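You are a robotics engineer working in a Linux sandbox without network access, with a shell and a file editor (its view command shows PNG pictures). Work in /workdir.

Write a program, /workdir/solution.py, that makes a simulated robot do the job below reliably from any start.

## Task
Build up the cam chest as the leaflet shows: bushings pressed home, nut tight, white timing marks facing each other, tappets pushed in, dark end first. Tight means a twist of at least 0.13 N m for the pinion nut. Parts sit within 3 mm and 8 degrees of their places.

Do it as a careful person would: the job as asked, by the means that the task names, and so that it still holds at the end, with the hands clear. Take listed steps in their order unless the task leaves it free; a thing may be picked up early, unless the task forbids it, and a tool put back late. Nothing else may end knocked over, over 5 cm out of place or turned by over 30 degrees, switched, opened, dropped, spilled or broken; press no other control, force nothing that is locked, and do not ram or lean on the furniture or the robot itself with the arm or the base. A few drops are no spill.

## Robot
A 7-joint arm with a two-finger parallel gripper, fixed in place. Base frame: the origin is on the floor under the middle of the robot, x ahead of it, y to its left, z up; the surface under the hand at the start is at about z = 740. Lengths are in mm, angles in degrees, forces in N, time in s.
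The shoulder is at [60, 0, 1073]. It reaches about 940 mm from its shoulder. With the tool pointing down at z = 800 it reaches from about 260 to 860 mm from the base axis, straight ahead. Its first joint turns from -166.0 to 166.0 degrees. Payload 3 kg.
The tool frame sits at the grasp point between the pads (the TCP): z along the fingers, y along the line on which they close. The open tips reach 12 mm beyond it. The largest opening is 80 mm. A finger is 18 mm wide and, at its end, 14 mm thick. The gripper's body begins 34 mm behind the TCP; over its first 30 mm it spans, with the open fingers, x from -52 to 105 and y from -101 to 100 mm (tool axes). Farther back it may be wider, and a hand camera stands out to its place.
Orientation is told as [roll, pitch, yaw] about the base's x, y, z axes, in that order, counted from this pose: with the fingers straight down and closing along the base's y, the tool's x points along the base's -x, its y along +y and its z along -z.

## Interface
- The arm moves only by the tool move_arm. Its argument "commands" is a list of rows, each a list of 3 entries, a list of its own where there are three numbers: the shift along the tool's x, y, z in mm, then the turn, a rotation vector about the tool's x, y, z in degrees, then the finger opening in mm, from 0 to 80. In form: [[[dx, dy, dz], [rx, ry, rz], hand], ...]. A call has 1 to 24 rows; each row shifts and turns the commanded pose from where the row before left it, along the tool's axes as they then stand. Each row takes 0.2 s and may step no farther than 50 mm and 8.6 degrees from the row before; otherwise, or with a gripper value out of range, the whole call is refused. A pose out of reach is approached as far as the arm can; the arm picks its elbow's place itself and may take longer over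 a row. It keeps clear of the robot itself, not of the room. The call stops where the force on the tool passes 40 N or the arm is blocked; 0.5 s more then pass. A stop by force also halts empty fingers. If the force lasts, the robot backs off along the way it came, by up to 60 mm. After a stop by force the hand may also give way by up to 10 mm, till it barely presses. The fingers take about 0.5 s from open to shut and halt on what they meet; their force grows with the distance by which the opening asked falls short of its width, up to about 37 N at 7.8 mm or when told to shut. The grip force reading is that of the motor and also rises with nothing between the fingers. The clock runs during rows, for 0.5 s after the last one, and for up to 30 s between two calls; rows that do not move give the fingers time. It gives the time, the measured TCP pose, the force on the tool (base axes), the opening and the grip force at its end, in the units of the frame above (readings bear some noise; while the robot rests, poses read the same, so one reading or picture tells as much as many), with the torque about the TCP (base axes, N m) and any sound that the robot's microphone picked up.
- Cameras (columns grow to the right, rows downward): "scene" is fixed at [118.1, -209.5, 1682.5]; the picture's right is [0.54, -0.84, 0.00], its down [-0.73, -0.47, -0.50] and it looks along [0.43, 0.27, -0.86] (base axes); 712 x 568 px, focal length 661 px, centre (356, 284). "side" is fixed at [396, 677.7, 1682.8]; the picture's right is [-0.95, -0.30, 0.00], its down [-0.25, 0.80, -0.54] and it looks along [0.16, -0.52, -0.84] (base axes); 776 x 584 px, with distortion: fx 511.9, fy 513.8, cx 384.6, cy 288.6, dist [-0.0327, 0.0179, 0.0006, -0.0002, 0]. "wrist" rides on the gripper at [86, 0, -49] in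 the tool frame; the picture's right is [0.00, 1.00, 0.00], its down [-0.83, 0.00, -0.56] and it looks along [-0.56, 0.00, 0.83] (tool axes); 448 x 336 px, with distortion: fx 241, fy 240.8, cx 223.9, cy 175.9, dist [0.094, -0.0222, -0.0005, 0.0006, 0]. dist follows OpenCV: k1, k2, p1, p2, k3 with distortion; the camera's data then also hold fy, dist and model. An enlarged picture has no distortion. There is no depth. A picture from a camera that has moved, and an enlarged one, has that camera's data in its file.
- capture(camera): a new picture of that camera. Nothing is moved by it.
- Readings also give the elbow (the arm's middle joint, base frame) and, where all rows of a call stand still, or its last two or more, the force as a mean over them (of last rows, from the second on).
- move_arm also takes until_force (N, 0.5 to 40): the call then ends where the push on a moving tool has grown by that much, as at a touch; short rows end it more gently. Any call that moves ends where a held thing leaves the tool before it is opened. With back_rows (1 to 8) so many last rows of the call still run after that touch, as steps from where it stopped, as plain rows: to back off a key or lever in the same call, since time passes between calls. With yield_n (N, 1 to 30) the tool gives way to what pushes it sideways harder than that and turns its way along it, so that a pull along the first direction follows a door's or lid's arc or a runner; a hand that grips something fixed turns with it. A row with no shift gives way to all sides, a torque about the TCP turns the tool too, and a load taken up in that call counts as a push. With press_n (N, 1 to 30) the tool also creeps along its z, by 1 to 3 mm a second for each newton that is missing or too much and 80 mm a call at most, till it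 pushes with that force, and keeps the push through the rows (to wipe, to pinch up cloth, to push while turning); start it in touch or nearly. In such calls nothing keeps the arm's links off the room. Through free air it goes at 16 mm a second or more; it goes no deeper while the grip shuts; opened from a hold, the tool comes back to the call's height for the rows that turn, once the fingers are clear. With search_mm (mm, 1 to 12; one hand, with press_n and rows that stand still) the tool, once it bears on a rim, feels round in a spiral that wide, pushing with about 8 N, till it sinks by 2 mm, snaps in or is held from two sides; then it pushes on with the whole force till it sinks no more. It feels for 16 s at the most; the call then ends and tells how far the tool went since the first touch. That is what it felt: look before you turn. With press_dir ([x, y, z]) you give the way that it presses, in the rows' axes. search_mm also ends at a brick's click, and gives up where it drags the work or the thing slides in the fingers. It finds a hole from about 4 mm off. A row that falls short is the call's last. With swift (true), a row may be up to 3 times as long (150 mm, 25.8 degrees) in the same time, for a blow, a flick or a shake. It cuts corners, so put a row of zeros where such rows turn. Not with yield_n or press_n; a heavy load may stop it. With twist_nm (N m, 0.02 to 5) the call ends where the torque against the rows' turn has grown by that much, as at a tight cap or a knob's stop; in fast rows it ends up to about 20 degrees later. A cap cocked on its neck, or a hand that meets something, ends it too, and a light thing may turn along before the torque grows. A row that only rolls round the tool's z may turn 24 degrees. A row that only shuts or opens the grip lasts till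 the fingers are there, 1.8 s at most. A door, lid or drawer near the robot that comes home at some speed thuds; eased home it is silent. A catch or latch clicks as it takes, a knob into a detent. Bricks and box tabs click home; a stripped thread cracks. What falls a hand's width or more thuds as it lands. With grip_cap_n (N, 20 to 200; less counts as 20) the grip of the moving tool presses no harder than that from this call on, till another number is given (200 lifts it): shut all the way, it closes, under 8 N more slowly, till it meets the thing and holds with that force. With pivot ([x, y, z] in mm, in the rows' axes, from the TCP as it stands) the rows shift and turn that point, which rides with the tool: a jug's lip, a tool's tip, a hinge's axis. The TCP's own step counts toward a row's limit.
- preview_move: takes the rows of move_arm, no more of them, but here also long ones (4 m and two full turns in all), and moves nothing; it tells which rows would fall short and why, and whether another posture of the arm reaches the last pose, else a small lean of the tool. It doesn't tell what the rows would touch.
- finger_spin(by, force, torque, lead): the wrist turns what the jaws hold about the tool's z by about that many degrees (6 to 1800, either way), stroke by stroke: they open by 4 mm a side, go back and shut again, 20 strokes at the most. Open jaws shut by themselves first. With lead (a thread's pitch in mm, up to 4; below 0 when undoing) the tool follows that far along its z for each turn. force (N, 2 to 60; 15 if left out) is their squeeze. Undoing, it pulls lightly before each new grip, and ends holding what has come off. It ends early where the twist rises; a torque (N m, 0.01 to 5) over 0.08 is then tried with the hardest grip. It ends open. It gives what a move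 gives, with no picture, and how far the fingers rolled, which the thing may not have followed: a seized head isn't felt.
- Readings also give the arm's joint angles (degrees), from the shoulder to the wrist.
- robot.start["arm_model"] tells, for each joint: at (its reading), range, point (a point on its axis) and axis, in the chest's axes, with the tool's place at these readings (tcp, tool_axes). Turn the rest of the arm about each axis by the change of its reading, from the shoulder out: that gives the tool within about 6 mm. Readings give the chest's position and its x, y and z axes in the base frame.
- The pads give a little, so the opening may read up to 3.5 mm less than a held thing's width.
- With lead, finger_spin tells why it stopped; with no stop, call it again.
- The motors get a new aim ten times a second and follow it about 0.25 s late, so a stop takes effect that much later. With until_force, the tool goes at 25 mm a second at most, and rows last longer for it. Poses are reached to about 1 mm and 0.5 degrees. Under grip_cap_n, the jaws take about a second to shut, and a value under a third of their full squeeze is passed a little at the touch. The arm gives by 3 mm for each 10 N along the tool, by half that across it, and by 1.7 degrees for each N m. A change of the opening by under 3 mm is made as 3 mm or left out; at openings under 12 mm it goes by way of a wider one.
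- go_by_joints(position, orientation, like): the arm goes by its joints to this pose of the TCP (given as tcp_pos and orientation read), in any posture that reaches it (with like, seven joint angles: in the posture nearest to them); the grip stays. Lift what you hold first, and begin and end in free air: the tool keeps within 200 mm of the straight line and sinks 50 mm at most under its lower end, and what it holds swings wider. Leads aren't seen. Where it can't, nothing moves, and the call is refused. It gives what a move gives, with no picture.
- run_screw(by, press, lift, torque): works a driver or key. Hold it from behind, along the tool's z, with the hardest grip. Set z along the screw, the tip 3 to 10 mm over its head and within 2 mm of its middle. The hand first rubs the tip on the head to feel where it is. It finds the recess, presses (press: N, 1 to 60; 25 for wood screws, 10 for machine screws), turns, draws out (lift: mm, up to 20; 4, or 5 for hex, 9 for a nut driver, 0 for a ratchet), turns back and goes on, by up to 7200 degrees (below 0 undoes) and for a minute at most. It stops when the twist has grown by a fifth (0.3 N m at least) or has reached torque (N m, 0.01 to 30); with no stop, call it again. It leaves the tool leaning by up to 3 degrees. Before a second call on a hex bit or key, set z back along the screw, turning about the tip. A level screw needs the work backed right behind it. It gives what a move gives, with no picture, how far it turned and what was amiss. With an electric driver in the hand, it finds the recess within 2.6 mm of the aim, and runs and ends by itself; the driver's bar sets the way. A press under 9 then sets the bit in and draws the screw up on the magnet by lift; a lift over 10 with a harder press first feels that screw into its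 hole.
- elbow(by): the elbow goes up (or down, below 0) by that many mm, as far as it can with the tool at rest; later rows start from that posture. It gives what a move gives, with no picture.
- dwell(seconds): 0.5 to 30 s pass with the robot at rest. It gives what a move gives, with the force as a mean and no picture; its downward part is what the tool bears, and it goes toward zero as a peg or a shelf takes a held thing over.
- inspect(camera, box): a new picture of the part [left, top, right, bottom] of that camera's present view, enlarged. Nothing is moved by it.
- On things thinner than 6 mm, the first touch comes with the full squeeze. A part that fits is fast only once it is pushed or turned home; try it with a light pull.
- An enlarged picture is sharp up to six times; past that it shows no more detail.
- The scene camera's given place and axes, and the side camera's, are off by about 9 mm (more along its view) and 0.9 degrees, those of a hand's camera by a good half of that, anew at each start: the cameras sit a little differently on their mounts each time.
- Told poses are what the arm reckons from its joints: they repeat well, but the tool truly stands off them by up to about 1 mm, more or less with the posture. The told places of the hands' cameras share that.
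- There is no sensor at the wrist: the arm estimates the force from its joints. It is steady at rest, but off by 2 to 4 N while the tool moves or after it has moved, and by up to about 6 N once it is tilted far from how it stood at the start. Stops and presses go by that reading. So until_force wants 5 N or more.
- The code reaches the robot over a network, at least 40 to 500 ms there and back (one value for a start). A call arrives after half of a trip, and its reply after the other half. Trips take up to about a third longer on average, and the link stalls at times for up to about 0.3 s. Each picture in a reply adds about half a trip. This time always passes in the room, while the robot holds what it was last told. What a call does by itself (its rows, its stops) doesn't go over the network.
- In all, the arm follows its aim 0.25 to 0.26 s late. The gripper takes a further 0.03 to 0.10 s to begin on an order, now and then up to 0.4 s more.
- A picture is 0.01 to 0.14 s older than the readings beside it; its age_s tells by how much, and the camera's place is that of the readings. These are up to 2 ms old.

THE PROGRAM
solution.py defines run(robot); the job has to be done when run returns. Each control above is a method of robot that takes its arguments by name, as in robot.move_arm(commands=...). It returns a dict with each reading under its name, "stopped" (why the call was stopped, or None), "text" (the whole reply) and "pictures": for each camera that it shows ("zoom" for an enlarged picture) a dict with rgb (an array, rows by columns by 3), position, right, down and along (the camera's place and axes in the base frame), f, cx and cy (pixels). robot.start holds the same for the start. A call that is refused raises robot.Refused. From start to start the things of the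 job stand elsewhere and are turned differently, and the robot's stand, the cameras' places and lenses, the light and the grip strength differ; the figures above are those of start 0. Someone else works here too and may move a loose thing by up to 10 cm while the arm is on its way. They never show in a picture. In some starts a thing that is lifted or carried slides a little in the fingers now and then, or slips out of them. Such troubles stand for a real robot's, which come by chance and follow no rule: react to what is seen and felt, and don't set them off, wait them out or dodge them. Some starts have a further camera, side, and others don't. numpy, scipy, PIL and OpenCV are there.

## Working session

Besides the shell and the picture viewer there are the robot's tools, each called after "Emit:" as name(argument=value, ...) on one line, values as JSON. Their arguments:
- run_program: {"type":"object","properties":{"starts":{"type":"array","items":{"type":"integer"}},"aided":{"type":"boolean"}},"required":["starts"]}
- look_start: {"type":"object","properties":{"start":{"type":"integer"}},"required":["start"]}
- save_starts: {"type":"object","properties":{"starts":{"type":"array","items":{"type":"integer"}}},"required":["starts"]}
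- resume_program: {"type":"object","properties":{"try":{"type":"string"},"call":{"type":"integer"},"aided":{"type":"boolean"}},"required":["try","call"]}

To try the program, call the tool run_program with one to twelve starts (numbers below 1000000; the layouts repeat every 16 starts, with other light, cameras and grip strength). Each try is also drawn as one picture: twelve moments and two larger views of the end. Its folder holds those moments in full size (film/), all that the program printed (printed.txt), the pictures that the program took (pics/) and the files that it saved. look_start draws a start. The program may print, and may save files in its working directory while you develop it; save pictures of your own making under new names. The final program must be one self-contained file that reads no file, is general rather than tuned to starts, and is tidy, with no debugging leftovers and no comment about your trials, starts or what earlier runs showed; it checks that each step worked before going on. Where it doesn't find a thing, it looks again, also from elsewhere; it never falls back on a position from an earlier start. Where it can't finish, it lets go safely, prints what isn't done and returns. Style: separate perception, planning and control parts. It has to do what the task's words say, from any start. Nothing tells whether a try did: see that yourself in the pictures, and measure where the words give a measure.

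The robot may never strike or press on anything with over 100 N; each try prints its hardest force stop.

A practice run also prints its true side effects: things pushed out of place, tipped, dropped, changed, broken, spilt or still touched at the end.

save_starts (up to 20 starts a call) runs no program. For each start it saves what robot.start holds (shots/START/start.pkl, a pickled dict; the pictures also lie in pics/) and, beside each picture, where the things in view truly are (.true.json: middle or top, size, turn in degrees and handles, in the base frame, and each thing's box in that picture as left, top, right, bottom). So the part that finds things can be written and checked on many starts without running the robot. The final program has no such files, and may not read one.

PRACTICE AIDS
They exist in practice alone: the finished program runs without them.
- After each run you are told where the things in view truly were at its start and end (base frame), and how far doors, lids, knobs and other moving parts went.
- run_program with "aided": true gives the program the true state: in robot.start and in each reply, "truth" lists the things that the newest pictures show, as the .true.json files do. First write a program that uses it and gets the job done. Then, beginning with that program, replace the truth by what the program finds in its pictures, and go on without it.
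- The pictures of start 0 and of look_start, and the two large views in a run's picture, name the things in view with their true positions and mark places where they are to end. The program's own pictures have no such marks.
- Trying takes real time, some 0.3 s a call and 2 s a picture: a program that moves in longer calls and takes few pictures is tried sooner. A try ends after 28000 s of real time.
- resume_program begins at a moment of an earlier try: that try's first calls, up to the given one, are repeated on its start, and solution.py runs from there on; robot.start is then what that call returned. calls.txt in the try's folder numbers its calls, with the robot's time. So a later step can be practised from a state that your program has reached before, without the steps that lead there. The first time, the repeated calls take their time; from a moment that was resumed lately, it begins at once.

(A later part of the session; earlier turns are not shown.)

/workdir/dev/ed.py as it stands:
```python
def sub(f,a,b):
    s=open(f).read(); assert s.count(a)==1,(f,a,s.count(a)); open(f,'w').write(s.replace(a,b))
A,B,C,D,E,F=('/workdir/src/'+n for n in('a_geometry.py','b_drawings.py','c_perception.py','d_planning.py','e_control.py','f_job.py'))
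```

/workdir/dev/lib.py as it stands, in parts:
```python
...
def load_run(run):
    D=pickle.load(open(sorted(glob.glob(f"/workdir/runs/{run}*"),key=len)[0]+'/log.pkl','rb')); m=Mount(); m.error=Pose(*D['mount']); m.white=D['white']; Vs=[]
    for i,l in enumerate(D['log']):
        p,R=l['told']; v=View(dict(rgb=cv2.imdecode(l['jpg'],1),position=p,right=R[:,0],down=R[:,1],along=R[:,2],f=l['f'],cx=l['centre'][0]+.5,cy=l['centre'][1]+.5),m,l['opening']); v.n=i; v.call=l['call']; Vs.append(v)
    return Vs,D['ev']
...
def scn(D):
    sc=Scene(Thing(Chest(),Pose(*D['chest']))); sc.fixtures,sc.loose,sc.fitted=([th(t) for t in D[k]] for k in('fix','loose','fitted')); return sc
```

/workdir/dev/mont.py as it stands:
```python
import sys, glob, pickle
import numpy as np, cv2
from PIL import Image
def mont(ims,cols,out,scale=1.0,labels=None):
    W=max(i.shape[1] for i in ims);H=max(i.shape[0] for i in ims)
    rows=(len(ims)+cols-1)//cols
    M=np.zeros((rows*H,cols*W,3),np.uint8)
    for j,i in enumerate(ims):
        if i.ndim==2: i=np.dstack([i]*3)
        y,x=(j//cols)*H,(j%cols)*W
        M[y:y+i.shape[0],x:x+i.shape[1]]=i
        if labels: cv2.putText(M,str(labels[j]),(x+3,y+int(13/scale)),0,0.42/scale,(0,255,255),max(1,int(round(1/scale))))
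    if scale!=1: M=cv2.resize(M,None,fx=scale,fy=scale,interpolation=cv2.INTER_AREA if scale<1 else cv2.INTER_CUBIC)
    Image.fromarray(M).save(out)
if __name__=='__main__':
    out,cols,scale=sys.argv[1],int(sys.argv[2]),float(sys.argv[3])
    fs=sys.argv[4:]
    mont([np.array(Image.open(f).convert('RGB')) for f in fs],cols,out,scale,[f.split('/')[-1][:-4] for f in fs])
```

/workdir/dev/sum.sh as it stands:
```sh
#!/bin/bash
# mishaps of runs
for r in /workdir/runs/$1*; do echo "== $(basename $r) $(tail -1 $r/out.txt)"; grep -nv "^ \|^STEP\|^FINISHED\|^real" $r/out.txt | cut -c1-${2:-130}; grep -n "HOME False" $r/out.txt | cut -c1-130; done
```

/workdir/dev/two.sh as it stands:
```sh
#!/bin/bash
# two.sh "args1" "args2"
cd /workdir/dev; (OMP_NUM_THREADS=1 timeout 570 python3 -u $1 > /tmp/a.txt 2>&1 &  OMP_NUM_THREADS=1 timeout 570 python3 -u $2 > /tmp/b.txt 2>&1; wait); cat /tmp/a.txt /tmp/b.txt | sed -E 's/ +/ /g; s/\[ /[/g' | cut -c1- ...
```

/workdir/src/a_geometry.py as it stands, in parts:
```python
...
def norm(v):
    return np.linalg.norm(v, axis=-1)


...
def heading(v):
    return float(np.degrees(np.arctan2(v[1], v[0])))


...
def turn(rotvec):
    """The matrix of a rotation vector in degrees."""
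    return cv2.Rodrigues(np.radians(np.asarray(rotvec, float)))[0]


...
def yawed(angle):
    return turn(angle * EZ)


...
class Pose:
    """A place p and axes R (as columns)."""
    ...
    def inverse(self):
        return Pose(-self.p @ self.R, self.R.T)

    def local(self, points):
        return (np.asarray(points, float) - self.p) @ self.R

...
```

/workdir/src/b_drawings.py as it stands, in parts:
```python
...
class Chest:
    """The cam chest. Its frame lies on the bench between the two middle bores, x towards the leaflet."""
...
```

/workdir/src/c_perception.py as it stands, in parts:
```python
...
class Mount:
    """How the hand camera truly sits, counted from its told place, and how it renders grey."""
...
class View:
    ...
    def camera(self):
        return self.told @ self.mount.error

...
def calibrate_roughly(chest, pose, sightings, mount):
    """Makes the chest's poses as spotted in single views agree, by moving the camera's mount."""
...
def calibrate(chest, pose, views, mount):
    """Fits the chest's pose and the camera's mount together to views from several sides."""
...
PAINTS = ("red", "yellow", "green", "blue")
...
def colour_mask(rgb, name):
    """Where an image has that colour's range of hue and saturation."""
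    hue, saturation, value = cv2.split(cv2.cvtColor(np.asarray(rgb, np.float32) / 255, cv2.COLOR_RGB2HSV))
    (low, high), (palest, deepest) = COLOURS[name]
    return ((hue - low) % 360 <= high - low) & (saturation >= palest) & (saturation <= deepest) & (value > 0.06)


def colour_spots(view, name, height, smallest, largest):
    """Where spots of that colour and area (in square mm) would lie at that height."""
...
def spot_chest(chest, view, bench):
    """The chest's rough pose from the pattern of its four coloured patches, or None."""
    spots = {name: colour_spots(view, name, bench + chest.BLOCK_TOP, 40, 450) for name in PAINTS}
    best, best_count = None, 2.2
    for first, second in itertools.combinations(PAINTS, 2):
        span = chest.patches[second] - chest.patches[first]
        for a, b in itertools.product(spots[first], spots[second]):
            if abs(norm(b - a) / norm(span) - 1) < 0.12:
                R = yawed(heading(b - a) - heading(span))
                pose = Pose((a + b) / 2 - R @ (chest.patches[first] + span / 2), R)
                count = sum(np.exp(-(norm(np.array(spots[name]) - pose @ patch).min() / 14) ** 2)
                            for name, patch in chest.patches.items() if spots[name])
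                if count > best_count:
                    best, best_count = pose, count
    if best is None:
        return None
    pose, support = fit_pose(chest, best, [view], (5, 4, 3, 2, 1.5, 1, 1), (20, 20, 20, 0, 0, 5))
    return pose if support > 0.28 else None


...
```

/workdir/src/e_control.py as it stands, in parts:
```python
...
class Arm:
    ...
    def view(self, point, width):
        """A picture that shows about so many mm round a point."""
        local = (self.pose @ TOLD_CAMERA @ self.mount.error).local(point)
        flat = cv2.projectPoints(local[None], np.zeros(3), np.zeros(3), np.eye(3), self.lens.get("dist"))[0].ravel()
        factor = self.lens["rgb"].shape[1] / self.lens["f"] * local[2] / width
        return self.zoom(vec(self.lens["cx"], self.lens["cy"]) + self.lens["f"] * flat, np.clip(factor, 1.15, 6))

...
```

Emit:
run_program(starts=[64,65,66,67,68,69,70,71,72,73,74,75], aided=true)

```text
start 64: the program ran to its end; ended at 1155 s after 602 calls; force stops 0; side effects: none; picture: runs/017_start64/film.png
truly, at the start (base frame, mm): red cam gear middle [596.0, 278.0, 781.0], turned -45.0 degrees; yellow cam gear middle [473.0, 156.0, 776.0], turned -32.0 degrees; green cam gear middle [680.0, 372.0, 776.0], turned -14.0 degrees; blue cam gear middle [455.0, 285.0, 763.0], turned -122.0 degrees; oil pump worm middle [793.0, -172.0, 755.0], turned -21.0 degrees; pinion gear middle [440.0, -195.0, 745.0], turned -166.0 degrees; tappet middle [514.0, -142.0, 768.0], turned -81.0 degrees; brass shim middle [616.0, -136.0, 757.0], turned -90.0 degrees; tappet middle [521.0, -187.0, 768.0], turned -81.0 degrees; brass shim middle [616.0, -182.0, 757.0], turned -90.0 degrees; tappet middle [528.0, -233.0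, 768.0], turned -81.0 degrees; brass shim middle [616.0, -228.0, 757.0], turned -90.0 degrees; tappet middle [535.0, -278.0, 768.0], turned -81.0 degrees; brass shim middle [616.0, -274.0, 757.0], turned -90.0 degrees; bronze bushing middle [586.0, 560.0, 750.0], turned -21.0 degrees; bronze bushing middle [394.0, 430.0, 750.0], turned 93.0 degrees
truly, at the end (base frame, mm): red cam gear middle [602.0, 149.0, 807.0], turned -90.0 degrees; yellow cam gear middle [580.0, 98.0, 807.0], turned -90.0 degrees; green cam gear middle [580.0, 42.0, 807.0], turned -90.0 degrees; blue cam gear middle [602.0, -9.0, 807.0], turned -91.0 degrees; oil pump worm middle [621.0, 91.0, 795.0], turned 39.0 degrees; pinion gear middle [622.0, 90.0, 816.0], turned -90.0 degrees; tappet middle [561.0, 166.0, 797.0], turned -113.0 degrees; brass shim middle [602.0, 149.0, 823.0], turned -100.0 degrees; tappet middle [540.0, 115.0, 797.0], turned -113.0 degrees; brass shim middle [580.0, 98.0, 823.0], turned 131.0 degrees; tappet middle [540.0, 25.0, 797.0], turned -68.0 degrees; brass shim middle [580.0, 42.0, 823.0], turned 0.0 degrees; tappet middle [561.0, -26.0, 797.0], turned -67.0 degrees; brass shim middle [602.0, -10.0, 823.0], turned 19.0 degrees; bronze bushing middle [580.0, 98.0, 778.0], turned 60.0 degrees; bronze bushing middle [601.0, 149.0, 778.0], turned -117.0 degrees

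start 65: the program ran to its end; ended at 1132 s after 550 calls; force stops 0; side effects: none; picture: runs/017_start65/film.png
truly, at the start (base frame, mm): red cam gear middle [794.0, 343.0, 776.0], turned -145.0 degrees; yellow cam gear middle [556.0, 488.0, 776.0], turned -129.0 degrees; green cam gear middle [488.0, 51.0, 776.0], turned 120.0 degrees; blue cam gear middle [363.0, 390.0, 776.0], turned -128.0 degrees; oil pump worm middle [724.0, -41.0, 755.0], turned 129.0 degrees; pinion gear middle [804.0, -279.0, 745.0], turned -39.0 degrees; tappet middle [464.0, -180.0, 768.0], turned -104.0 degrees; brass shim middle [572.0, -202.0, 757.0], turned -101.0 degrees; tappet middle [452.0, -225.0, 768.0], turned -104.0 degrees; brass shim middle [563.0, -247.0, 757.0], turned -101.0 degrees; tappet middle [441.0, -269.0, 768.0], turned -104.0 degrees; brass shim middle [555.0, -292.0, 757.0], turned -101.0 degrees; tappet middle [429.0, -314.0, 768.0], turned -104.0 degrees; brass shim middle [546.0, -338.0, 757.0], turned -101.0 degrees; bronze bushing middle [432.0, 314.0, 750.0], turned -54.0 degrees; bronze bushing middle [668.0, 388.0, 758.0], turned 142.0 degrees
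truly, at the end (base frame, mm): red cam gear middle [602.0, 99.0, 807.0], turned -90.0 degrees; yellow cam gear middle [580.0, 48.0, 807.0], turned -90.0 degrees; green cam gear middle [580.0, -8.0, 807.0], turned -89.0 degrees; blue cam gear middle [602.0, -59.0, 807.0], turned -90.0 degrees; oil pump worm middle [621.0, 41.0, 795.0], turned -79.0 degrees; pinion gear middle [621.0, 41.0, 816.0], turned -90.0 degrees; tappet middle [561.0, 116.0, 797.0], turned -113.0 degrees; brass shim middle [602.0, 99.0, 823.0], turned -100.0 degrees; tappet middle [540.0, 64.0, 797.0], turned -113.0 degrees; brass shim middle [580.0, 48.0, 823.0], turned -50.0 degrees; tappet middle [540.0, -25.0, 797.0], turned -68.0 degrees; brass shim middle [580.0, -8.0, 823.0], turned 0.0 degrees; tappet middle [561.0, -76.0, 797.0], turned -68.0 degrees; brass shim middle [602.0, -59.0, 823.0], turned 20.0 degrees; bronze bushing middle [580.0, 48.0, 778.0], turned 37.0 degrees; bronze bushing middle [580.0, -8.0, 778.0], turned 151.0 degrees

start 66: the program ran to its end; ended at 67 s after 39 calls; force stops 0; side effects: none; picture: runs/017_start66/film.png
truly, at the start (base frame, mm): red cam gear middle [472.0, 93.0, 776.0], turned -72.0 degrees; yellow cam gear middle [330.0, 279.0, 776.0], turned 107.0 degrees; green cam gear middle [474.0, 248.0, 776.0], turned -1.0 degrees; blue cam gear middle [435.0, -9.0, 776.0], turned 88.0 degrees; oil pump worm middle [715.0, -22.0, 755.0], turned -13.0 degrees; pinion gear middle [843.0, -153.0, 745.0], turned 149.0 degrees; tappet middle [436.0, -100.0, 768.0], turned -100.0 degrees; brass shim middle [563.0, -123.0, 757.0], turned -99.0 degrees; tappet middle [429.0, -145.0, 768.0], turned -100.0 degrees; brass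 shim middle [556.0, -169.0, 757.0], turned -99.0 degrees; tappet middle [421.0, -191.0, 768.0], turned -100.0 degrees; brass shim middle [548.0, -214.0, 757.0], turned -99.0 degrees; tappet middle [413.0, -236.0, 768.0], turned -100.0 degrees; brass shim middle [541.0, -260.0, 757.0], turned -99.0 degrees; bronze bushing middle [730.0, 221.0, 750.0], turned 123.0 degrees; bronze bushing middle [612.0, 549.0, 750.0], turned -80.0 degrees
truly, at the end (base frame, mm): red cam gear middle [472.0, 93.0, 776.0], turned -72.0 degrees; yellow cam gear middle [330.0, 279.0, 776.0], turned 107.0 degrees; green cam gear middle [474.0, 248.0, 776.0], turned -1.0 degrees; blue cam gear middle [435.0, -9.0, 776.0], turned 88.0 degrees; oil pump worm middle [715.0, -22.0, 755.0], turned -13.0 degrees; pinion gear middle [843.0, -153.0, 745.0], turned 149.0 degrees; tappet middle [436.0, -100.0, 768.0], turned -100.0 degrees; brass shim middle [563.0, -123.0, 757.0], turned -99.0 degrees; tappet middle [429.0, -145.0, 768.0], turned -100.0 degrees; brass shim middle [556.0, -169.0, 757.0], turned -99.0 degrees; tappet middle [421.0, -191.0, 768.0], turned -100.0 degrees; brass shim middle [548.0, -214.0, 757.0], turned -99.0 degrees; tappet middle [413.0, -236.0, 768.0], turned -100.0 degrees; brass shim middle [541.0, -260.0, 757.0], turned -99.0 degrees; bronze bushing middle [730.0, 221.0, 750.0], turned 123.0 degrees; bronze bushing middle [612.0, 549.0, 750.0], turned -80.0 degrees

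start 67: the program ran to its end; ended at 1047 s after 612 calls; force stops 0; side effects: none; picture: runs/017_start67/film.png
truly, at the start (base frame, mm): red cam gear middle [675.0, 283.0, 776.0], turned -174.0 degrees; yellow cam gear middle [470.0, 99.0, 763.0], turned 154.0 degrees; green cam gear middle [795.0, 396.0, 776.0], turned 105.0 degrees; blue cam gear middle [352.0, 101.0, 776.0], turned 63.0 degrees; oil pump worm middle [429.0, -188.0, 755.0], turned -96.0 degrees; pinion gear middle [746.0, -269.0, 745.0], turned 15.0 degrees; tappet middle [536.0, -216.0, 768.0], turned -94.0 degrees; brass shim middle [616.0, -186.0, 757.0], turned -90.0 degrees; tappet middle [532.0, -262.0, 768.0], turned -94.0 degrees; brass shim middle [616.0, -232.0, 757.0], turned -90.0 degrees; tappet middle [529.0, -308.0, 768.0], turned -94.0 degrees; brass shim middle [616.0, -278.0, 757.0], turned -90.0 degrees; tappet middle [526.0, -353.0, 768.0], turned -94.0 degrees; brass shim middle [616.0, -324.0, 757.0], turned -90.0 degrees; bronze bushing middle [720.0, 202.0, 750.0], turned 83.0 degrees; bronze bushing middle [406.0, 387.0, 750.0], turned 158.0 degrees
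truly, at the end (base frame, mm): red cam gear middle [602.0, 99.0, 807.0], turned -89.0 degrees; yellow cam gear middle [580.0, 48.0, 807.0], turned -90.0 degrees; green cam gear middle [580.0, -8.0, 807.0], turned -89.0 degrees; blue cam gear middle [602.0, -59.0, 807.0], turned -90.0 degrees; oil pump worm middle [621.0, 41.0, 795.0], turned 55.0 degrees; pinion gear middle [622.0, 40.0, 816.0], turned -86.0 degrees; tappet middle [561.0, 116.0, 797.0], turned -113.0 degrees; brass shim middle [601.0, 99.0, 823.0], turned -99.0 degrees; tappet middle [540.0, 65.0, 797.0], turned -113.0 degrees; brass shim middle [581.0, 48.0, 823.0], turned 130.0 degrees; tappet middle [540.0, -24.0, 797.0], turned -68.0 degrees; brass shim middle [580.0, -8.0, 823.0], turned 0.0 degrees; tappet middle [561.0, -76.0, 797.0], turned -67.0 degrees; brass shim middle [602.0, -59.0, 823.0], turned 20.0 degrees; bronze bushing middle [580.0, -8.0, 778.0], turned 81.0 degrees; bronze bushing middle [601.0, 99.0, 778.0], turned -73.0 degrees

start 68: the program ran to its end; ended at 1001 s after 567 calls; force stops 0; side effects: none; picture: runs/017_start68/film.png
truly, at the start (base frame, mm): red cam gear middle [750.0, -370.0, 776.0], turned 60.0 degrees; yellow cam gear middle [458.0, -145.0, 776.0], turned 137.0 degrees; green cam gear middle [821.0, -248.0, 776.0], turned 127.0 degrees; blue cam gear middle [417.0, -238.0, 776.0], turned -110.0 degrees; oil pump worm middle [225.0, -363.0, 755.0], turned 107.0 degrees; pinion gear middle [95.0, -506.0, 745.0], turned 32.0 degrees; tappet middle [197.0, -556.0, 768.0], turned -132.0 degrees; brass shim middle [269.0, -602.0, 757.0], turned -135.0 degrees; tappet middle [166.0, -590.0, 768.0], turned -132.0 degrees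; brass shim middle [236.0, -635.0, 757.0], turned -135.0 degrees; tappet middle [135.0, -624.0, 768.0], turned -132.0 degrees; brass shim middle [204.0, -668.0, 757.0], turned -135.0 degrees; tappet middle [104.0, -658.0, 768.0], turned -132.0 degrees; brass shim middle [171.0, -700.0, 757.0], turned -135.0 degrees; bronze bushing middle [507.0, -79.0, 750.0], turned 24.0 degrees; bronze bushing middle [652.0, -70.0, 750.0], turned 10.0 degrees
truly, at the end (base frame, mm): red cam gear middle [460.0, -391.0, 807.0], turned -135.0 degrees; yellow cam gear middle [409.0, -412.0, 807.0], turned -134.0 degrees; green cam gear middle [370.0, -451.0, 807.0], turned -135.0 degrees; blue cam gear middle [348.0, -503.0, 807.0], turned -136.0 degrees; oil pump worm middle [433.0, -446.0, 795.0], turned -127.0 degrees; pinion gear middle [433.0, -446.0, 816.0], turned -135.0 degrees; tappet middle [443.0, -350.0, 797.0], turned -158.0 degrees; brass shim middle [460.0, -390.0, 823.0], turned -145.0 degrees; tappet middle [392.0, -371.0, 797.0], turned -158.0 degrees; brass shim middle [409.0, -412.0, 823.0], turned 86.0 degrees; tappet middle [329.0, -435.0, 797.0], turned -113.0 degrees; brass shim middle [369.0, -452.0, 823.0], turned -45.0 degrees; tappet middle [308.0, -486.0, 797.0], turned -112.0 degrees; brass shim middle [348.0, -503.0, 823.0], turned -26.0 degrees; bronze bushing middle [460.0, -390.0, 778.0], turned 92.0 degrees; bronze bushing middle [409.0, -412.0, 778.0], turned 43.0 degrees

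start 69: the program ran to its end; ended at 1104 s after 603 calls; force stops 0; side effects: none; picture: runs/017_start69/film.png
truly, at the start (base frame, mm): red cam gear middle [745.0, 143.0, 776.0], turned -107.0 degrees; yellow cam gear middle [570.0, 341.0, 776.0], turned -158.0 degrees; green cam gear middle [473.0, -27.0, 776.0], turned 81.0 degrees; blue cam gear middle [481.0, -182.0, 776.0], turned 76.0 degrees; oil pump worm middle [459.0, -400.0, 755.0], turned 122.0 degrees; pinion gear middle [680.0, -439.0, 753.0], turned 141.0 degrees; tappet middle [535.0, -336.0, 768.0], turned -90.0 degrees; brass shim middle [616.0, -336.0, 757.0], turned -90.0 degrees; tappet middle [535.0, -382.0, 768.0], turned -90.0 degrees; brass shim middle [616.0, -382.0, 757.0], turned -90.0 degrees; tappet middle [535.0, -428.0, 768.0], turned -90.0 degrees; brass shim middle [616.0, -428.0, 757.0], turned -90.0 degrees; tappet middle [535.0, -474.0, 768.0], turned -90.0 degrees; brass shim middle [616.0, -474.0, 757.0], turned -90.0 degrees; bronze bushing middle [700.0, 54.0, 750.0], turned 33.0 degrees; bronze bushing middle [673.0, 227.0, 758.0], turned -22.0 degrees
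truly, at the end (base frame, mm): red cam gear middle [602.0, -51.0, 807.0], turned -89.0 degrees; yellow cam gear middle [580.0, -102.0, 807.0], turned -90.0 degrees; green cam gear middle [580.0, -158.0, 807.0], turned -88.0 degrees; blue cam gear middle [602.0, -209.0, 807.0], turned -94.0 degrees; oil pump worm middle [621.0, -109.0, 795.0], turned -98.0 degrees; pinion gear middle [621.0, -110.0, 816.0], turned -90.0 degrees; tappet middle [561.0, -34.0, 797.0], turned -113.0 degrees; brass shim middle [602.0, -51.0, 823.0], turned -99.0 degrees; tappet middle [540.0, -86.0, 797.0], turned -113.0 degrees; brass shim middle [581.0, -103.0, 823.0], turned 130.0 degrees; tappet middle [540.0, -175.0, 797.0], turned -68.0 degrees; brass shim middle [581.0, -158.0, 823.0], turned -1.0 degrees; tappet middle [561.0, -226.0, 797.0], turned -68.0 degrees; brass shim middle [602.0, -209.0, 823.0], turned 20.0 degrees; bronze bushing middle [580.0, -102.0, 778.0], turned -169.0 degrees; bronze bushing middle [580.0, -158.0, 778.0], turned -12.0 degrees

start 70: the program ran to its end; ended at 1212 s after 722 calls; force stops 0; side effects: none; picture: runs/017_start70/film.png
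truly, at the start (base frame, mm): red cam gear middle [517.0, -409.0, 772.0], turned -73.0 degrees; yellow cam gear middle [465.0, -209.0, 763.0], turned 73.0 degrees; green cam gear middle [261.0, -298.0, 776.0], turned 148.0 degrees; blue cam gear middle [223.0, -431.0, 776.0], turned 88.0 degrees; oil pump worm middle [283.0, -842.0, 755.0], turned -133.0 degrees; pinion gear middle [77.0, -419.0, 745.0], turned -140.0 degrees; tappet middle [176.0, -581.0, 768.0], turned -135.0 degrees; brass shim middle [233.0, -638.0, 757.0], turned -135.0 degrees; tappet middle [144.0, -613.0, 768.0], turned -135.0 degrees; brass shim middle [201.0, -670.0, 757.0], turned -135.0 degrees; tappet middle [111.0, -646.0, 768.0], turned -135.0 degrees; brass shim middle [168.0, -703.0, 757.0], turned -135.0 degrees; tappet middle [78.0, -678.0, 768.0], turned -135.0 degrees; brass shim middle [136.0, -735.0, 757.0], turned -135.0 degrees; bronze bushing middle [615.0, -86.0, 750.0], turned -38.0 degrees; bronze bushing middle [667.0, -365.0, 750.0], turned -22.0 degrees
truly, at the end (base frame, mm): red cam gear middle [425.0, -426.0, 807.0], turned -135.0 degrees; yellow cam gear middle [373.0, -447.0, 807.0], turned -137.0 degrees; green cam gear middle [334.0, -487.0, 807.0], turned -135.0 degrees; blue cam gear middle [313.0, -538.0, 807.0], turned -135.0 degrees; oil pump worm middle [397.0, -481.0, 795.0], turned -31.0 degrees; pinion gear middle [398.0, -482.0, 816.0], turned -136.0 degrees; tappet middle [408.0, -385.0, 797.0], turned -157.0 degrees; brass shim middle [425.0, -426.0, 823.0], turned -144.0 degrees; tappet middle [356.0, -407.0, 797.0], turned -157.0 degrees; brass shim middle [373.0, -448.0, 823.0], turned 85.0 degrees; tappet middle [293.0, -470.0, 797.0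], turned -112.0 degrees; brass shim middle [334.0, -487.0, 823.0], turned -46.0 degrees; tappet middle [272.0, -521.0, 797.0], turned -112.0 degrees; brass shim middle [313.0, -538.0, 823.0], turned -25.0 degrees; bronze bushing middle [373.0, -447.0, 778.0], turned 27.0 degrees; bronze bushing middle [334.0, -486.0, 778.0], turned -113.0 degrees

start 71: the program ran to its end; ended at 1133 s after 628 calls; force stops 0; side effects: none; picture: runs/017_start71/film.png
truly, at the start (base frame, mm): red cam gear middle [478.0, 112.0, 776.0], turned -174.0 degrees; yellow cam gear middle [349.0, 163.0, 776.0], turned -79.0 degrees; green cam gear middle [616.0, 241.0, 781.0], turned -39.0 degrees; blue cam gear middle [788.0, 432.0, 776.0], turned -32.0 degrees; oil pump worm middle [814.0, -140.0, 755.0], turned 110.0 degrees; pinion gear middle [721.0, -30.0, 745.0], turned -173.0 degrees; tappet middle [460.0, -41.0, 768.0], turned -123.0 degrees; brass shim middle [573.0, -146.0, 757.0], turned -94.0 degrees; tappet middle [435.0, -79.0, 768.0], turned -123.0 degrees; brass shim middle [569.0, -192.0, 757.0], turned -94.0 degrees; tappet middle [411.0, -118.0, 768.0], turned -123.0 degrees; brass shim middle [566.0, -238.0, 757.0], turned -94.0 degrees; tappet middle [386.0, -157.0, 768.0], turned -123.0 degrees; brass shim middle [562.0, -284.0, 757.0], turned -94.0 degrees; bronze bushing middle [453.0, 527.0, 750.0], turned 85.0 degrees; bronze bushing middle [531.0, 433.0, 758.0], turned -159.0 degrees
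truly, at the end (base frame, mm): red cam gear middle [602.0, 149.0, 807.0], turned -90.0 degrees; yellow cam gear middle [580.0, 98.0, 807.0], turned -91.0 degrees; green cam gear middle [580.0, 42.0, 807.0], turned -90.0 degrees; blue cam gear middle [602.0, -9.0, 807.0], turned -90.0 degrees; oil pump worm middle [621.0, 90.0, 795.0], turned -157.0 degrees; pinion gear middle [622.0, 90.0, 816.0], turned -91.0 degrees; tappet middle [561.0, -26.0, 797.0], turned -68.0 degrees; brass shim middle [601.0, 149.0, 823.0], turned -100.0 degrees; tappet middle [540.0, 25.0, 797.0], turned -68.0 degrees; brass shim middle [580.0, 97.0, 823.0], turned -50.0 degrees; tappet middle [540.0, 115.0, 797.0], turned -113.0 degrees; brass shim middle [580.0, 42.0, 823.0], turned 0.0 degrees; tappet middle [561.0, 166.0, 797.0], turned -113.0 degrees; brass shim middle [601.0, -9.0, 823.0], turned 19.0 degrees; bronze bushing middle [580.0, 42.0, 778.0], turned 105.0 degrees; bronze bushing middle [580.0, 98.0, 778.0], turned -60.0 degrees

start 72: the program ran to its end; ended at 1117 s after 624 calls; force stops 0; side effects: none; picture: runs/017_start72/film.png
truly, at the start (base frame, mm): red cam gear middle [620.0, 175.0, 781.0], turned -50.0 degrees; yellow cam gear middle [712.0, 228.0, 776.0], turned -166.0 degrees; green cam gear middle [409.0, 213.0, 776.0], turned 146.0 degrees; blue cam gear middle [367.0, 84.0, 776.0], turned 47.0 degrees; oil pump worm middle [410.0, -293.0, 755.0], turned -163.0 degrees; pinion gear middle [728.0, -273.0, 745.0], turned 54.0 degrees; tappet middle [535.0, -236.0, 768.0], turned -90.0 degrees; brass shim middle [608.0, -218.0, 757.0], turned -90.0 degrees; tappet middle [535.0, -282.0, 768.0], turned -90.0 degrees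; brass shim middle [608.0, -264.0, 757.0], turned -90.0 degrees; tappet middle [535.0, -328.0, 768.0], turned -90.0 degrees; brass shim middle [608.0, -310.0, 757.0], turned -90.0 degrees; tappet middle [535.0, -374.0, 768.0], turned -90.0 degrees; brass shim middle [609.0, -356.0, 757.0], turned -90.0 degrees; bronze bushing middle [519.0, 437.0, 750.0], turned 84.0 degrees; bronze bushing middle [800.0, 297.0, 750.0], turned -83.0 degrees
truly, at the end (base frame, mm): red cam gear middle [602.0, 49.0, 807.0], turned -90.0 degrees; yellow cam gear middle [580.0, -2.0, 807.0], turned -90.0 degrees; green cam gear middle [580.0, -58.0, 807.0], turned -92.0 degrees; blue cam gear middle [602.0, -109.0, 807.0], turned -90.0 degrees; oil pump worm middle [622.0, -10.0, 795.0], turned -23.0 degrees; pinion gear middle [622.0, -10.0, 816.0], turned -86.0 degrees; tappet middle [561.0, 66.0, 797.0], turned -112.0 degrees; brass shim middle [601.0, 49.0, 823.0], turned -80.0 degrees; tappet middle [540.0, 14.0, 797.0], turned -113.0 degrees; brass shim middle [580.0, -2.0, 823.0], turned 129.0 degrees; tappet middle [540.0, -75.0, 797.0], turned -67.0 degrees; brass shim middle [580.0, -58.0, 823.0], turned -1.0 degrees; tappet middle [561.0, -126.0, 797.0], turned -68.0 degrees; brass shim middle [601.0, -109.0, 823.0], turned 19.0 degrees; bronze bushing middle [580.0, -2.0, 778.0], turned -175.0 degrees; bronze bushing middle [601.0, -109.0, 778.0], turned 167.0 degrees

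start 73: the program ran to its end; ended at 1346 s after 725 calls; force stops 0; side effects: none; picture: runs/017_start73/film.png
truly, at the start (base frame, mm): red cam gear middle [655.0, 32.0, 772.0], turned 151.0 degrees; yellow cam gear middle [477.0, 64.0, 763.0], turned 97.0 degrees; green cam gear middle [734.0, 142.0, 776.0], turned 139.0 degrees; blue cam gear middle [404.0, 94.0, 776.0], turned 103.0 degrees; oil pump worm middle [429.0, -243.0, 755.0], turned -17.0 degrees; pinion gear middle [698.0, -311.0, 753.0], turned 148.0 degrees; tappet middle [543.0, -311.0, 768.0], turned -91.0 degrees; brass shim middle [616.0, -336.0, 757.0], turned -90.0 degrees; tappet middle [542.0, -357.0, 768.0], turned -91.0 degrees; brass shim middle [616.0, -382.0, 757.0], turned -90.0 degrees; tappet middle [540.0, -403.0, 768.0], turned -91.0 degrees; brass shim middle [616.0, -428.0, 757.0], turned -90.0 degrees; tappet middle [539.0, -449.0, 768.0], turned -91.0 degrees; brass shim middle [616.0, -474.0, 757.0], turned -90.0 degrees; bronze bushing middle [568.0, 293.0, 750.0], turned -9.0 degrees; bronze bushing middle [697.0, 244.0, 758.0], turned 75.0 degrees
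truly, at the end (base frame, mm): red cam gear middle [601.0, -51.0, 807.0], turned -90.0 degrees; yellow cam gear middle [580.0, -102.0, 807.0], turned -89.0 degrees; green cam gear middle [580.0, -158.0, 807.0], turned -91.0 degrees; blue cam gear middle [602.0, -209.0, 807.0], turned -90.0 degrees; oil pump worm middle [621.0, -109.0, 795.0], turned 113.0 degrees; pinion gear middle [622.0, -110.0, 816.0], turned -90.0 degrees; tappet middle [543.0, -311.0, 768.0], turned -91.0 degrees; brass shim middle [637.0, -302.0, 741.0], turned -84.0 degrees; tappet middle [542.0, -357.0, 768.0], turned -91.0 degrees; brass shim middle [602.0, -51.0, 823.0], turned -120.0 degrees; tappet middle [540.0, -403.0, 768.0], turned -91.0 degrees; brass shim middle [580.0, -103.0, 823.0], turned -50.0 degrees; tappet middle [539.0, -449.0, 768.0], turned -91.0 degrees; brass shim middle [581.0, -158.0, 823.0], turned 0.0 degrees; bronze bushing middle [601.0, -51.0, 778.0], turned 19.0 degrees; bronze bushing middle [580.0, -158.0, 778.0], turned -70.0 degrees

start 74: the program ran to its end; ended at 1018 s after 573 calls; force stops 1, the hardest at 40 N; side effects: none; picture: runs/017_start74/film.png
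truly, at the start (base frame, mm): red cam gear middle [476.0, 79.0, 776.0], turned 164.0 degrees; yellow cam gear middle [693.0, 139.0, 763.0], turned 121.0 degrees; green cam gear middle [350.0, 120.0, 776.0], turned 98.0 degrees; blue cam gear middle [594.0, 440.0, 776.0], turned 40.0 degrees; oil pump worm middle [398.0, -353.0, 755.0], turned 123.0 degrees; pinion gear middle [787.0, -313.0, 745.0], turned 80.0 degrees; tappet middle [452.0, -129.0, 768.0], turned -78.0 degrees; brass shim middle [595.0, -233.0, 757.0], turned -103.0 degrees; tappet middle [462.0, -174.0, 768.0], turned -78.0 degrees; brass shim middle [585.0, -278.0, 757.0], turned -103.0 degrees; tappet middle [472.0, -219.0, 768.0], turned -78.0 degrees; brass shim middle [575.0, -323.0, 757.0], turned -103.0 degrees; tappet middle [481.0, -264.0, 768.0], turned -78.0 degrees; brass shim middle [565.0, -368.0, 757.0], turned -103.0 degrees; bronze bushing middle [697.0, 241.0, 750.0], turned 126.0 degrees; bronze bushing middle [465.0, 272.0, 750.0], turned 19.0 degrees
truly, at the end (base frame, mm): red cam gear middle [602.0, 49.0, 807.0], turned -90.0 degrees; yellow cam gear middle [580.0, -2.0, 807.0], turned -89.0 degrees; green cam gear middle [580.0, -58.0, 807.0], turned -91.0 degrees; blue cam gear middle [602.0, -109.0, 807.0], turned -90.0 degrees; oil pump worm middle [621.0, -9.0, 795.0], turned -167.0 degrees; pinion gear middle [622.0, -10.0, 816.0], turned -90.0 degrees; tappet middle [561.0, 66.0, 797.0], turned -113.0 degrees; brass shim middle [602.0, 50.0, 823.0], turned -80.0 degrees; tappet middle [540.0, 14.0, 797.0], turned -113.0 degrees; brass shim middle [580.0, -3.0, 823.0], turned 130.0 degrees; tappet middle [540.0, -74.0, 797.0], turned -67.0 degrees; brass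 shim middle [580.0, -58.0, 823.0], turned 0.0 degrees; tappet middle [561.0, -126.0, 797.0], turned -67.0 degrees; brass shim middle [601.0, -109.0, 823.0], turned 20.0 degrees; bronze bushing middle [580.0, -2.0, 778.0], turned -10.0 degrees; bronze bushing middle [601.0, 49.0, 778.0], turned 149.0 degrees

start 75: the program ran to its end; ended at 1119 s after 647 calls; force stops 0; side effects: none; picture: runs/017_start75/film.png
truly, at the start (base frame, mm): red cam gear middle [544.0, 194.0, 774.0], turned 166.0 degrees; yellow cam gear middle [487.0, 322.0, 776.0], turned 81.0 degrees; green cam gear middle [359.0, 60.0, 776.0], turned -67.0 degrees; blue cam gear middle [460.0, -49.0, 776.0], turned -150.0 degrees; oil pump worm middle [710.0, -131.0, 753.0], turned -25.0 degrees; pinion gear middle [828.0, -355.0, 745.0], turned -84.0 degrees; tappet middle [416.0, -198.0, 768.0], turned -77.0 degrees; brass shim middle [607.0, -161.0, 757.0], turned -106.0 degrees; tappet middle [427.0, -243.0, 768.0], turned -77.0 degrees; brass shim middle [594.0, -205.0, 757.0], turned -106.0 degrees; tappet middle [437.0, -288.0, 768.0], turned -77.0 degrees; brass shim middle [582.0, -249.0, 757.0], turned -106.0 degrees; tappet middle [448.0, -333.0, 768.0], turned -77.0 degrees; brass shim middle [569.0, -294.0, 757.0], turned -106.0 degrees; bronze bushing middle [536.0, 495.0, 750.0], turned -65.0 degrees; bronze bushing middle [856.0, 213.0, 750.0], turned -150.0 degrees
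truly, at the end (base frame, mm): red cam gear middle [602.0, 99.0, 807.0], turned -91.0 degrees; yellow cam gear middle [580.0, 48.0, 807.0], turned -91.0 degrees; green cam gear middle [580.0, -8.0, 807.0], turned -91.0 degrees; blue cam gear middle [602.0, -59.0, 807.0], turned -90.0 degrees; oil pump worm middle [621.0, 40.0, 795.0], turned 135.0 degrees; pinion gear middle [621.0, 41.0, 816.0], turned -90.0 degrees; tappet middle [561.0, 116.0, 797.0], turned -113.0 degrees; brass shim middle [601.0, 99.0, 823.0], turned -100.0 degrees; tappet middle [540.0, 64.0, 797.0], turned -112.0 degrees; brass shim middle [580.0, 48.0, 823.0], turned 130.0 degrees; tappet middle [540.0, -24.0, 797.0], turned -68.0 degrees; brass shim middle [580.0, -8.0, 823.0], turned 0.0 degrees; tappet middle [561.0, -76.0, 797.0], turned -68.0 degrees; brass shim middle [602.0, -59.0, 823.0], turned 20.0 degrees; bronze bushing middle [601.0, 99.0, 778.0], turned -54.0 degrees; bronze bushing middle [601.0, -59.0, 778.0], turned 44.0 degrees
```

```bash
cd /workdir/dev; ./sum.sh 017 150; tail -22 ../runs/017_start66/out.txt | cut -c1-150
```

```text
== 017_start64 real 2036 cpu 220 clock 1154
586:The cam chest is built up.
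== 017_start65 real 1887 cpu 162 clock 1131
534:The cam chest is built up.
== 017_start66 real 50 cpu 2 clock 66
7:REFUSED the robot refused a move: it found no way there; nothing moved [-92.  -5.  -4. 124.  -0.  72.   0.] [114.  -5.   0. 124.  -0.  72.   0.]
16:REFUSED the robot refused a move: it found no way there; nothing moved [-99. -17.   3. 137.   1.  72.  -1.] [114. -17.   0. 137.  -0.  71.   0.]
18:REFUSED the robot refused a move: it found no way there; nothing moved [  7. -16.   2. 137.   1.  72.  -0.] [114. -17.   0. 137.  -0.  71.   0.]
20:REFUSED the robot refused a move: it found no way there; nothing moved [ 59. -16.   3. 137.   1.  72.  -1.] [114. -17.   0. 137.  -0.  71.   0.]
22:REFUSED the robot refused a move: it found no way there; nothing moved [ 87. -17.   1. 137.   0.  72.   0.] [114. -17.   0. 137.  -0.  71.   0.]
24:REFUSED the robot refused a move: it found no way there; nothing moved [102. -17.  -1. 137.  -0.  72.   0.] [114. -17.   0. 137.  -0.  71.   0.]
26:Stopped, as the cam chest can't be seen. Not done: red bushing, yellow bushing, green bushing, blue bushing, worm, pinion, nut, yellow cam gear, re
== 017_start67 real 1940 cpu 202 clock 1047
56:yellow bushing: the bushing isn't where it was
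596:The cam chest is built up.
281:  HOME False yellow cam gear [134] [-0.03 -0.01 -0.19] [  0.3  -0.1 -70.7] 0.73
286:  HOME False yellow cam gear [135, 136, 137] [-0.01  0.1  -0.04] [ -0.1  -0.2 -70.5] 0.57
== 017_start68 real 1865 cpu 194 clock 1001
60:yellow bushing: the bushing isn't where it was
551:The cam chest is built up.
== 017_start69 real 1884 cpu 180 clock 1104
587:The cam chest is built up.
== 017_start70 real 2196 cpu 220 clock 1212
166:worm: the worm isn't where it was
408:red cam gear: the red cam gear doesn't go in
707:The cam chest is built up.
== 017_start71 real 1964 cpu 177 clock 1133
174:worm: the arm was stopped: stopped in row 4: the held thing left the tool; the commanded pose is now the measured one
224:pinion: the arm was stopped: stopped in row 1: the held thing left the tool; the commanded pose is now the measured one
615:The cam chest is built up.
== 017_start72 real 1947 cpu 189 clock 1117
607:The cam chest is built up.
== 017_start73 real 2441 cpu 478 clock 1346
284:red cam gear: the arm was stopped: stopped in row 2: the held thing left the tool; the commanded pose is now the measured one
410:green cam gear: the green cam gear isn't where it was
483:red shim: the arm was stopped: stopped in row 3: the held thing left the tool; the commanded pose is now the measured one
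511:red shim: the arm was stopped: stopped in row 2: the held thing left the tool; the commanded pose is now the measured one
629:Stopped, as no shim can be reached. Not done: blue shim, red tappet, yellow tappet, green tappet, blue tappet.
== 017_start74 real 1877 cpu 183 clock 1018
240:REFUSED the robot refused a move: it found no way there; nothing moved [ 23.  53.  -6.  66. -20.  88.  34.] [ -16.   23.    6.  116.   33.   69. -
258:red cam gear: the red cam gear isn't where it was
555:The cam chest is built up.
== 017_start75 real 2002 cpu 210 clock 1119
142:blue bushing: the arm was stopped: stopped in row 3: the held thing left the tool; the commanded pose is now the measured one
632:The cam chest is built up.
REFUSED the robot refused a move: it found no way there; nothing moved [-92.  -5.  -4. 124.  -0.  72.   0.] [114.  -5.   0. 124.  -0.  72.   0.]
    #13 26s measure_chest/find_chest/travel  [ 527.7   77.7 1054.7] e [-0.1  0.2  0. ] F [0.5, -0.9, -0.1] op 79.9 0.1  
    #14 30s measure_chest/find_chest/travel  [-136.1  431.5 1054.6] e [-0.1  0.   0.1] F [0.6, -0.5, 0.7] op 79.9 0.0  
    #16 33s survey/measure_chest/find_chest/travel  [ 458.9   65.4 1054.9] e [ 0.2 -0.9  0.4] F [-0.1, 0.3, 0.4] op 79.9 0.0  
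    #18 36s survey/measure_chest/find_chest/travel  [ 424.9 -174.8 1054.8] e [ 0.2 -0.5  0.3] F [-0.1, -0.7, 1.1] op 79.9 0.1  
    #20 38s survey/measure_chest/find_chest/travel  [ 348.6  283.2 1054.2] e [-0.   0.3 -0.3] F [1.1, -0.8, 1.0] op 79.9 0.0  
    #22 42s survey/measure_chest/find_chest/travel  [ 258.9 -352.  1054.6] e [ 0.1 -0.2  0.1] F [2.2, -1.0, 0.1] op 79.9 0.1  
    #24 47s survey/measure_chest/find_chest/travel  [ 133.8  397.6 1054.1] e [-0.4  0.4 -0.4] F [1.2, -0.5, -0.2] op 79.9 0.0  
    #26 54s survey/measure_chest/find_chest/travel  [  20.4 -402.1 1054.8] e [-0.7  0.   0.3] F [1.6, -0.3, 0.2] op 79.9 0.1  
REFUSED the robot refused a move: it found no way there; nothing moved [-99. -17.   3. 137.   1.  72.  -1.] [114. -17.   0. 137.  -0.  71.   0.]
    #28 58s measure_chest/find_chest/travel  [ 459.2   66.3 1055. ] e [0.3 0.6 0.6] F [1.4, -0.7, 0.4] op 79.9 0.0  
REFUSED the robot refused a move: it found no way there; nothing moved [  7. -16.   2. 137.   1.  72.  -0.] [114. -17.   0. 137.  -0.  71.   0.]
    #29 60s find_chest/travel  [ 250.2  357.2 1054.7] e [-0.4  0.6 -0.1] F [1.1, -1.2, 0.6] op 79.9 0.0  
REFUSED the robot refused a move: it found no way there; nothing moved [ 59. -16.   3. 137.   1.  72.  -1.] [114. -17.   0. 137.  -0.  71.   0.]
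    #30 62s travel  [  72.5  404.  1054.9] e [-0.6 -0.1  0.5] F [0.3, -0.9, 0.6] op 79.9 0.1  
REFUSED the robot refused a move: it found no way there; nothing moved [ 87. -17.   1. 137.   0.  72.   0.] [114. -17.   0. 137.  -0.  71.   0.]
    #31 63s travel  [ -19.3  396.3 1054.2] e [-0.1  0.2 -0.3] F [1.4, -0.2, 1.0] op 79.9 0.1  
REFUSED the robot refused a move: it found no way there; nothing moved [102. -17.  -1. 137.  -0.  72.   0.] [114. -17.   0. 137.  -0.  71.   0.]
    #32 66s   [-107.3  367.6 1054.1] e [-0.3 -0.2 -0.4] F [0.8, 0.5, 0.7] op 79.9 0.0  
Stopped, as the cam chest can't be seen. Not done: red bushing, yellow bushing, green bushing, blue bushing, worm, pinion, nut, yellow cam gear, red c
FINISHED
real 50 cpu 2 clock 66
```

```bash
cd /workdir/dev; cat > a.py <<'E'
from lib import *
Vs,E=load_run('017_start66'); ch=Chest(); cp=Pose((580,120,740)); ims=[]
for v in (Vs[0],Vs[7]):
    for n in PAINTS: print(n,[cp.local(s)[:2].round() for s in colour_spots(v,n,815,40,450)][:6],ch.patches[n][:2].round())
    m=np.zeros_like(v.rgb)
    for n,c in zip(PAINTS,((255,0,0),(255,255,0),(0,255,0),(0,0,255))): m[colour_mask(v.smooth/v.mount.white,n)]=c
    ims+=[v.rgb,m]
mont(ims,2,'/tmp/v.png',1.3)
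E
OMP_NUM_THREADS=1 timeout 550 python3 a.py
```

```text
red [array([-21.,  56.]), array([ 227., -113.])] [-23.  98.]
yellow [array([ -44., -299.]), array([-110.,  145.]), array([ -37., -259.]), array([ -31., -218.]), array([-76.,  46.]), array([-43.,   1.])] [-44.  46.]
green [array([-42., -96.])] [-44. -46.]
blue [array([ -19., -151.])] [-23. -98.]
red [array([-107.,  -23.]), array([-16.,  57.]), array([ 223., -112.])] [-23.  98.]
yellow [array([ -52., -301.]), array([ -45., -260.]), array([ -39., -220.]), array([-39.,   3.]), array([ 214., -127.]), array([158., 248.])] [-44.  46.]
green [array([-38., -95.])] [-44. -46.]
blue [array([ -15., -150.])] [-23. -98.]
```

View /tmp/v.png

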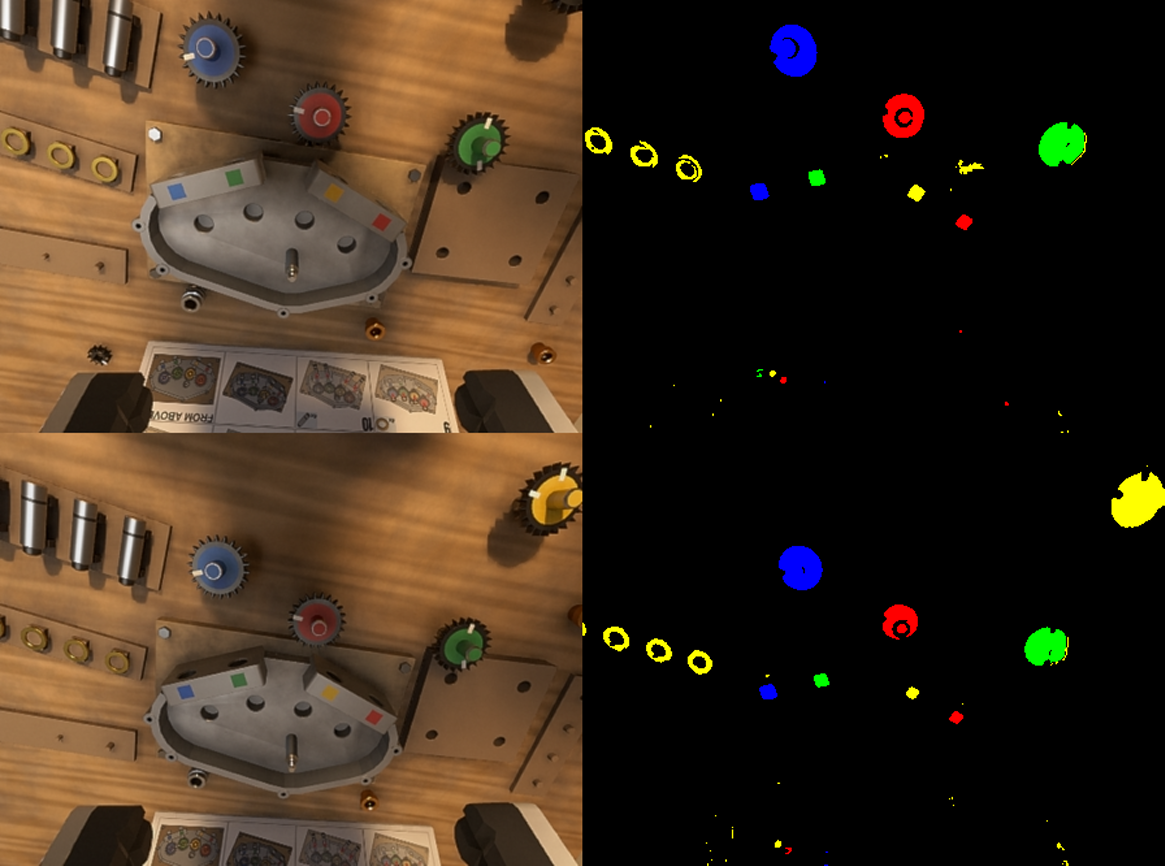

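```bash
cd /workdir/dev; cat > e.py <<'E'
from ed import *
s=open(C).read(); i=s.index('    best, best_count = None, 2.2'); j=s.index('    if best is None:')
s=s[:i]+'''    eye, best, best_count = view.camera.p, None, 2.2
    for one, other in itertools.combinations(PAINTS, 2):
        span = chest.patches[other] - chest.patches[one]
        for a, b in itertools.product(spots[one], spots[other]):
            scale = norm(b - a) / norm(span)
            if abs(scale - 1) < 0.2:
                R = yawed(heading(b - a) - heading(span))
                pose = Pose(eye + (a - eye) / scale - R @ chest.patches[one], R)
                misses = [norm(eye + (spots[name] - eye) / scale - pose @ patch).min()
                          for name, patch in chest.patches.items() if spots[name]]
                if (count := np.exp(-np.square(misses) / 100).sum()) > best_count:
                    best, best_count = pose, count
'''+s[j:]
open(C,'w').write(s)
E
python3 e.py; cat > t45.py <<'E'
# calibration stress: t45.py part
from lib import *
import lib
cv2.setNumThreads(1); rng=np.random.default_rng(int(sys.argv[1])); SUP=[]
fp=lib.fit_pose
def f(*a,**k): r=fp(*a,**k); SUP.append(r[1]); return r
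lib.fit_pose=f
R=[r for r in sorted(glob.glob('../runs/01[3-9]_*')) if os.path.exists(r+'/log.pkl')]
for r in R[int(sys.argv[1])%2::2]:
    Vs,E=load_run(os.path.basename(r)); m=Vs[0].mount; true=m.error; ch=Chest(); m.white=Mount().white; m.error=Pose()
    if not E: SUP.clear(); print(r[-11:],[(p:=spot_chest(ch,v,740)) and p.p.round() for v in Vs],np.round(SUP,2)); continue
    cp=scn(E[0]['scene']).chest.pose; n=E[0]['views'][0]; V=Vs[:n]; cams=[v.told@true for v in V]; o=[]
    for k in range(4):
        e=true if k==0 else Pose(rng.normal(0,(6,6,13)),turn(rng.normal(0,.6,3))); m.error=Pose(); SUP.clear()
        for v,c in zip(V,cams): v.told=c@e.inverse()
        p=spot_chest(ch,V[0],740)
        if not p: o.append('NOTSEEN%s'%e.p.round()); continue
        W=V[n%3 or 3:]; S=[(v,spot_chest(ch,v,p.p[2])) for v in W[::3]]; S=[s for s in S if s[1]]
        q,sup=calibrate(ch,calibrate_roughly(ch,p,S,m),[v for i,v in enumerate(W) if i%3],m); bad=norm(q.p-cp.p)>1.5 or sup<.6 or len(S)<4 or SUP[0]<.4
        if bad or not k: o.append('%.2f n%d %.2f d%.1f'%(SUP[0],len(S),sup,norm(q.p-cp.p)))
    print(r[-2:],true.p.round(),*o,sep='|',end='; ',flush=True)
E
./two.sh "t45.py 0" "t45.py 1" 3000
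```

```text
t0|[-4. -3. -4.]|0.82 n6 0.84 d0.1; 15|[2. -5. -1.]|0.80 n6 0.83 d0.2; t5|[-2. 1. 7.]|0.71 n6 0.82 d0.1; 10|[1. 5. -7.]|0.79 n6 0.82 d0.4; 14|[-3. 2. -5.]|0.83 n6 0.78 d0.5; t7|[0. -0. 10.]|0.79 n6 0.86 d0.2; 32|[0. 0. 8.]|0.85 n6 0.82 d0.3; 35|[-5. 1. -14.]|0.83 n6 0.83 d0.4; 43|[5. 2. 5.]|0.86 n6 0.83 d0.1; 45|[2. 2. 5.]|0.81 n6 0.80 d0.2; 48|[3. -6. 9.]|0.83 n6 0.83 d0.1; 50|[3. 3. -2.]|0.80 n6 0.82 d0.1; 53|[-3. -0. -6.]|0.81 n6 0.84 d0.3; 56|[3. 5. 0.]|0.84 n6 0.85 d0.1; 58|[1. -5. 7.]|0.83 n6 0.83 d0.3; 64|[2. 2. -4.]|0.84 n6 0.83 d0.1; 017_start66 [array([577., 72., 757.]), None, None, None, None, None, None, array([577., 73., 757.]), None, None, None, None, None, None] [0.84 0.82]
68|[-1. 1. 5.]|0.79 n6 0.84 d0.0; 70|[4. -2. 4.]|0.73 n6 0.82 d0.2; 72|[-5. -2. -4.]|0.83 n6 0.79 d0.2; 74|[-6. -4. -7.]|0.83 n6 0.84 d0.1; 11|[-1. 2. 5.]|0.88 n6 0.82 d0.1; t2|[-2. 2. 0.]|0.78 n6 0.82 d0.1; t9|[-4. 3. -2.]|0.85 n6 0.80 d0.2; 13|[2. 4. 1.]|0.71 n6 0.81 d0.2; t4|[-1. 0. -3.]|0.80 n6 0.83 d0.1; t8|[5. 1. 1.]|0.74 n6 0.82 d0.2; 33|[2. 0. 6.]|0.82 n6 0.84 d0.1; 38|[3. -2. -3.]|0.77 n6 0.81 d0.2; 44|[3. -0. 10.]|0.82 n6 0.81 d0.1; 46|[-3. 7. 2.]|0.83 n6 0.80 d0.1; 49|[2. 1. -7.]|0.76 n6 0.84 d0.1; 52|[1. -2. 6.]|0.72 n6 0.83 d0.2; 55|[-4. 1. -2.]|0.77 n6 0.79 d0.3; 57|[4. -3. 4.]|0.82 n6 0.76 d0.3; 63|[-1. 0. 1.]|0.80 n6 0.83 d0.1; 65|[-2. 1. 6.]|0.79 n6 0.83 d0.1; 67|[-1. 3. -13.]|0.82 n6 0.76 d0.2; 69|[-3. 2. 7.]|0.79 n6 0.84 d0.2; 71|[-1. 2. 0.]|0.80 n6 0.83 d0.2; 73|[2. 5. -3.]|0.76 n6 0.81 d0.1; 75|[0. 0. -8.]|0.80 n6 0.81 d0.1; 
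```

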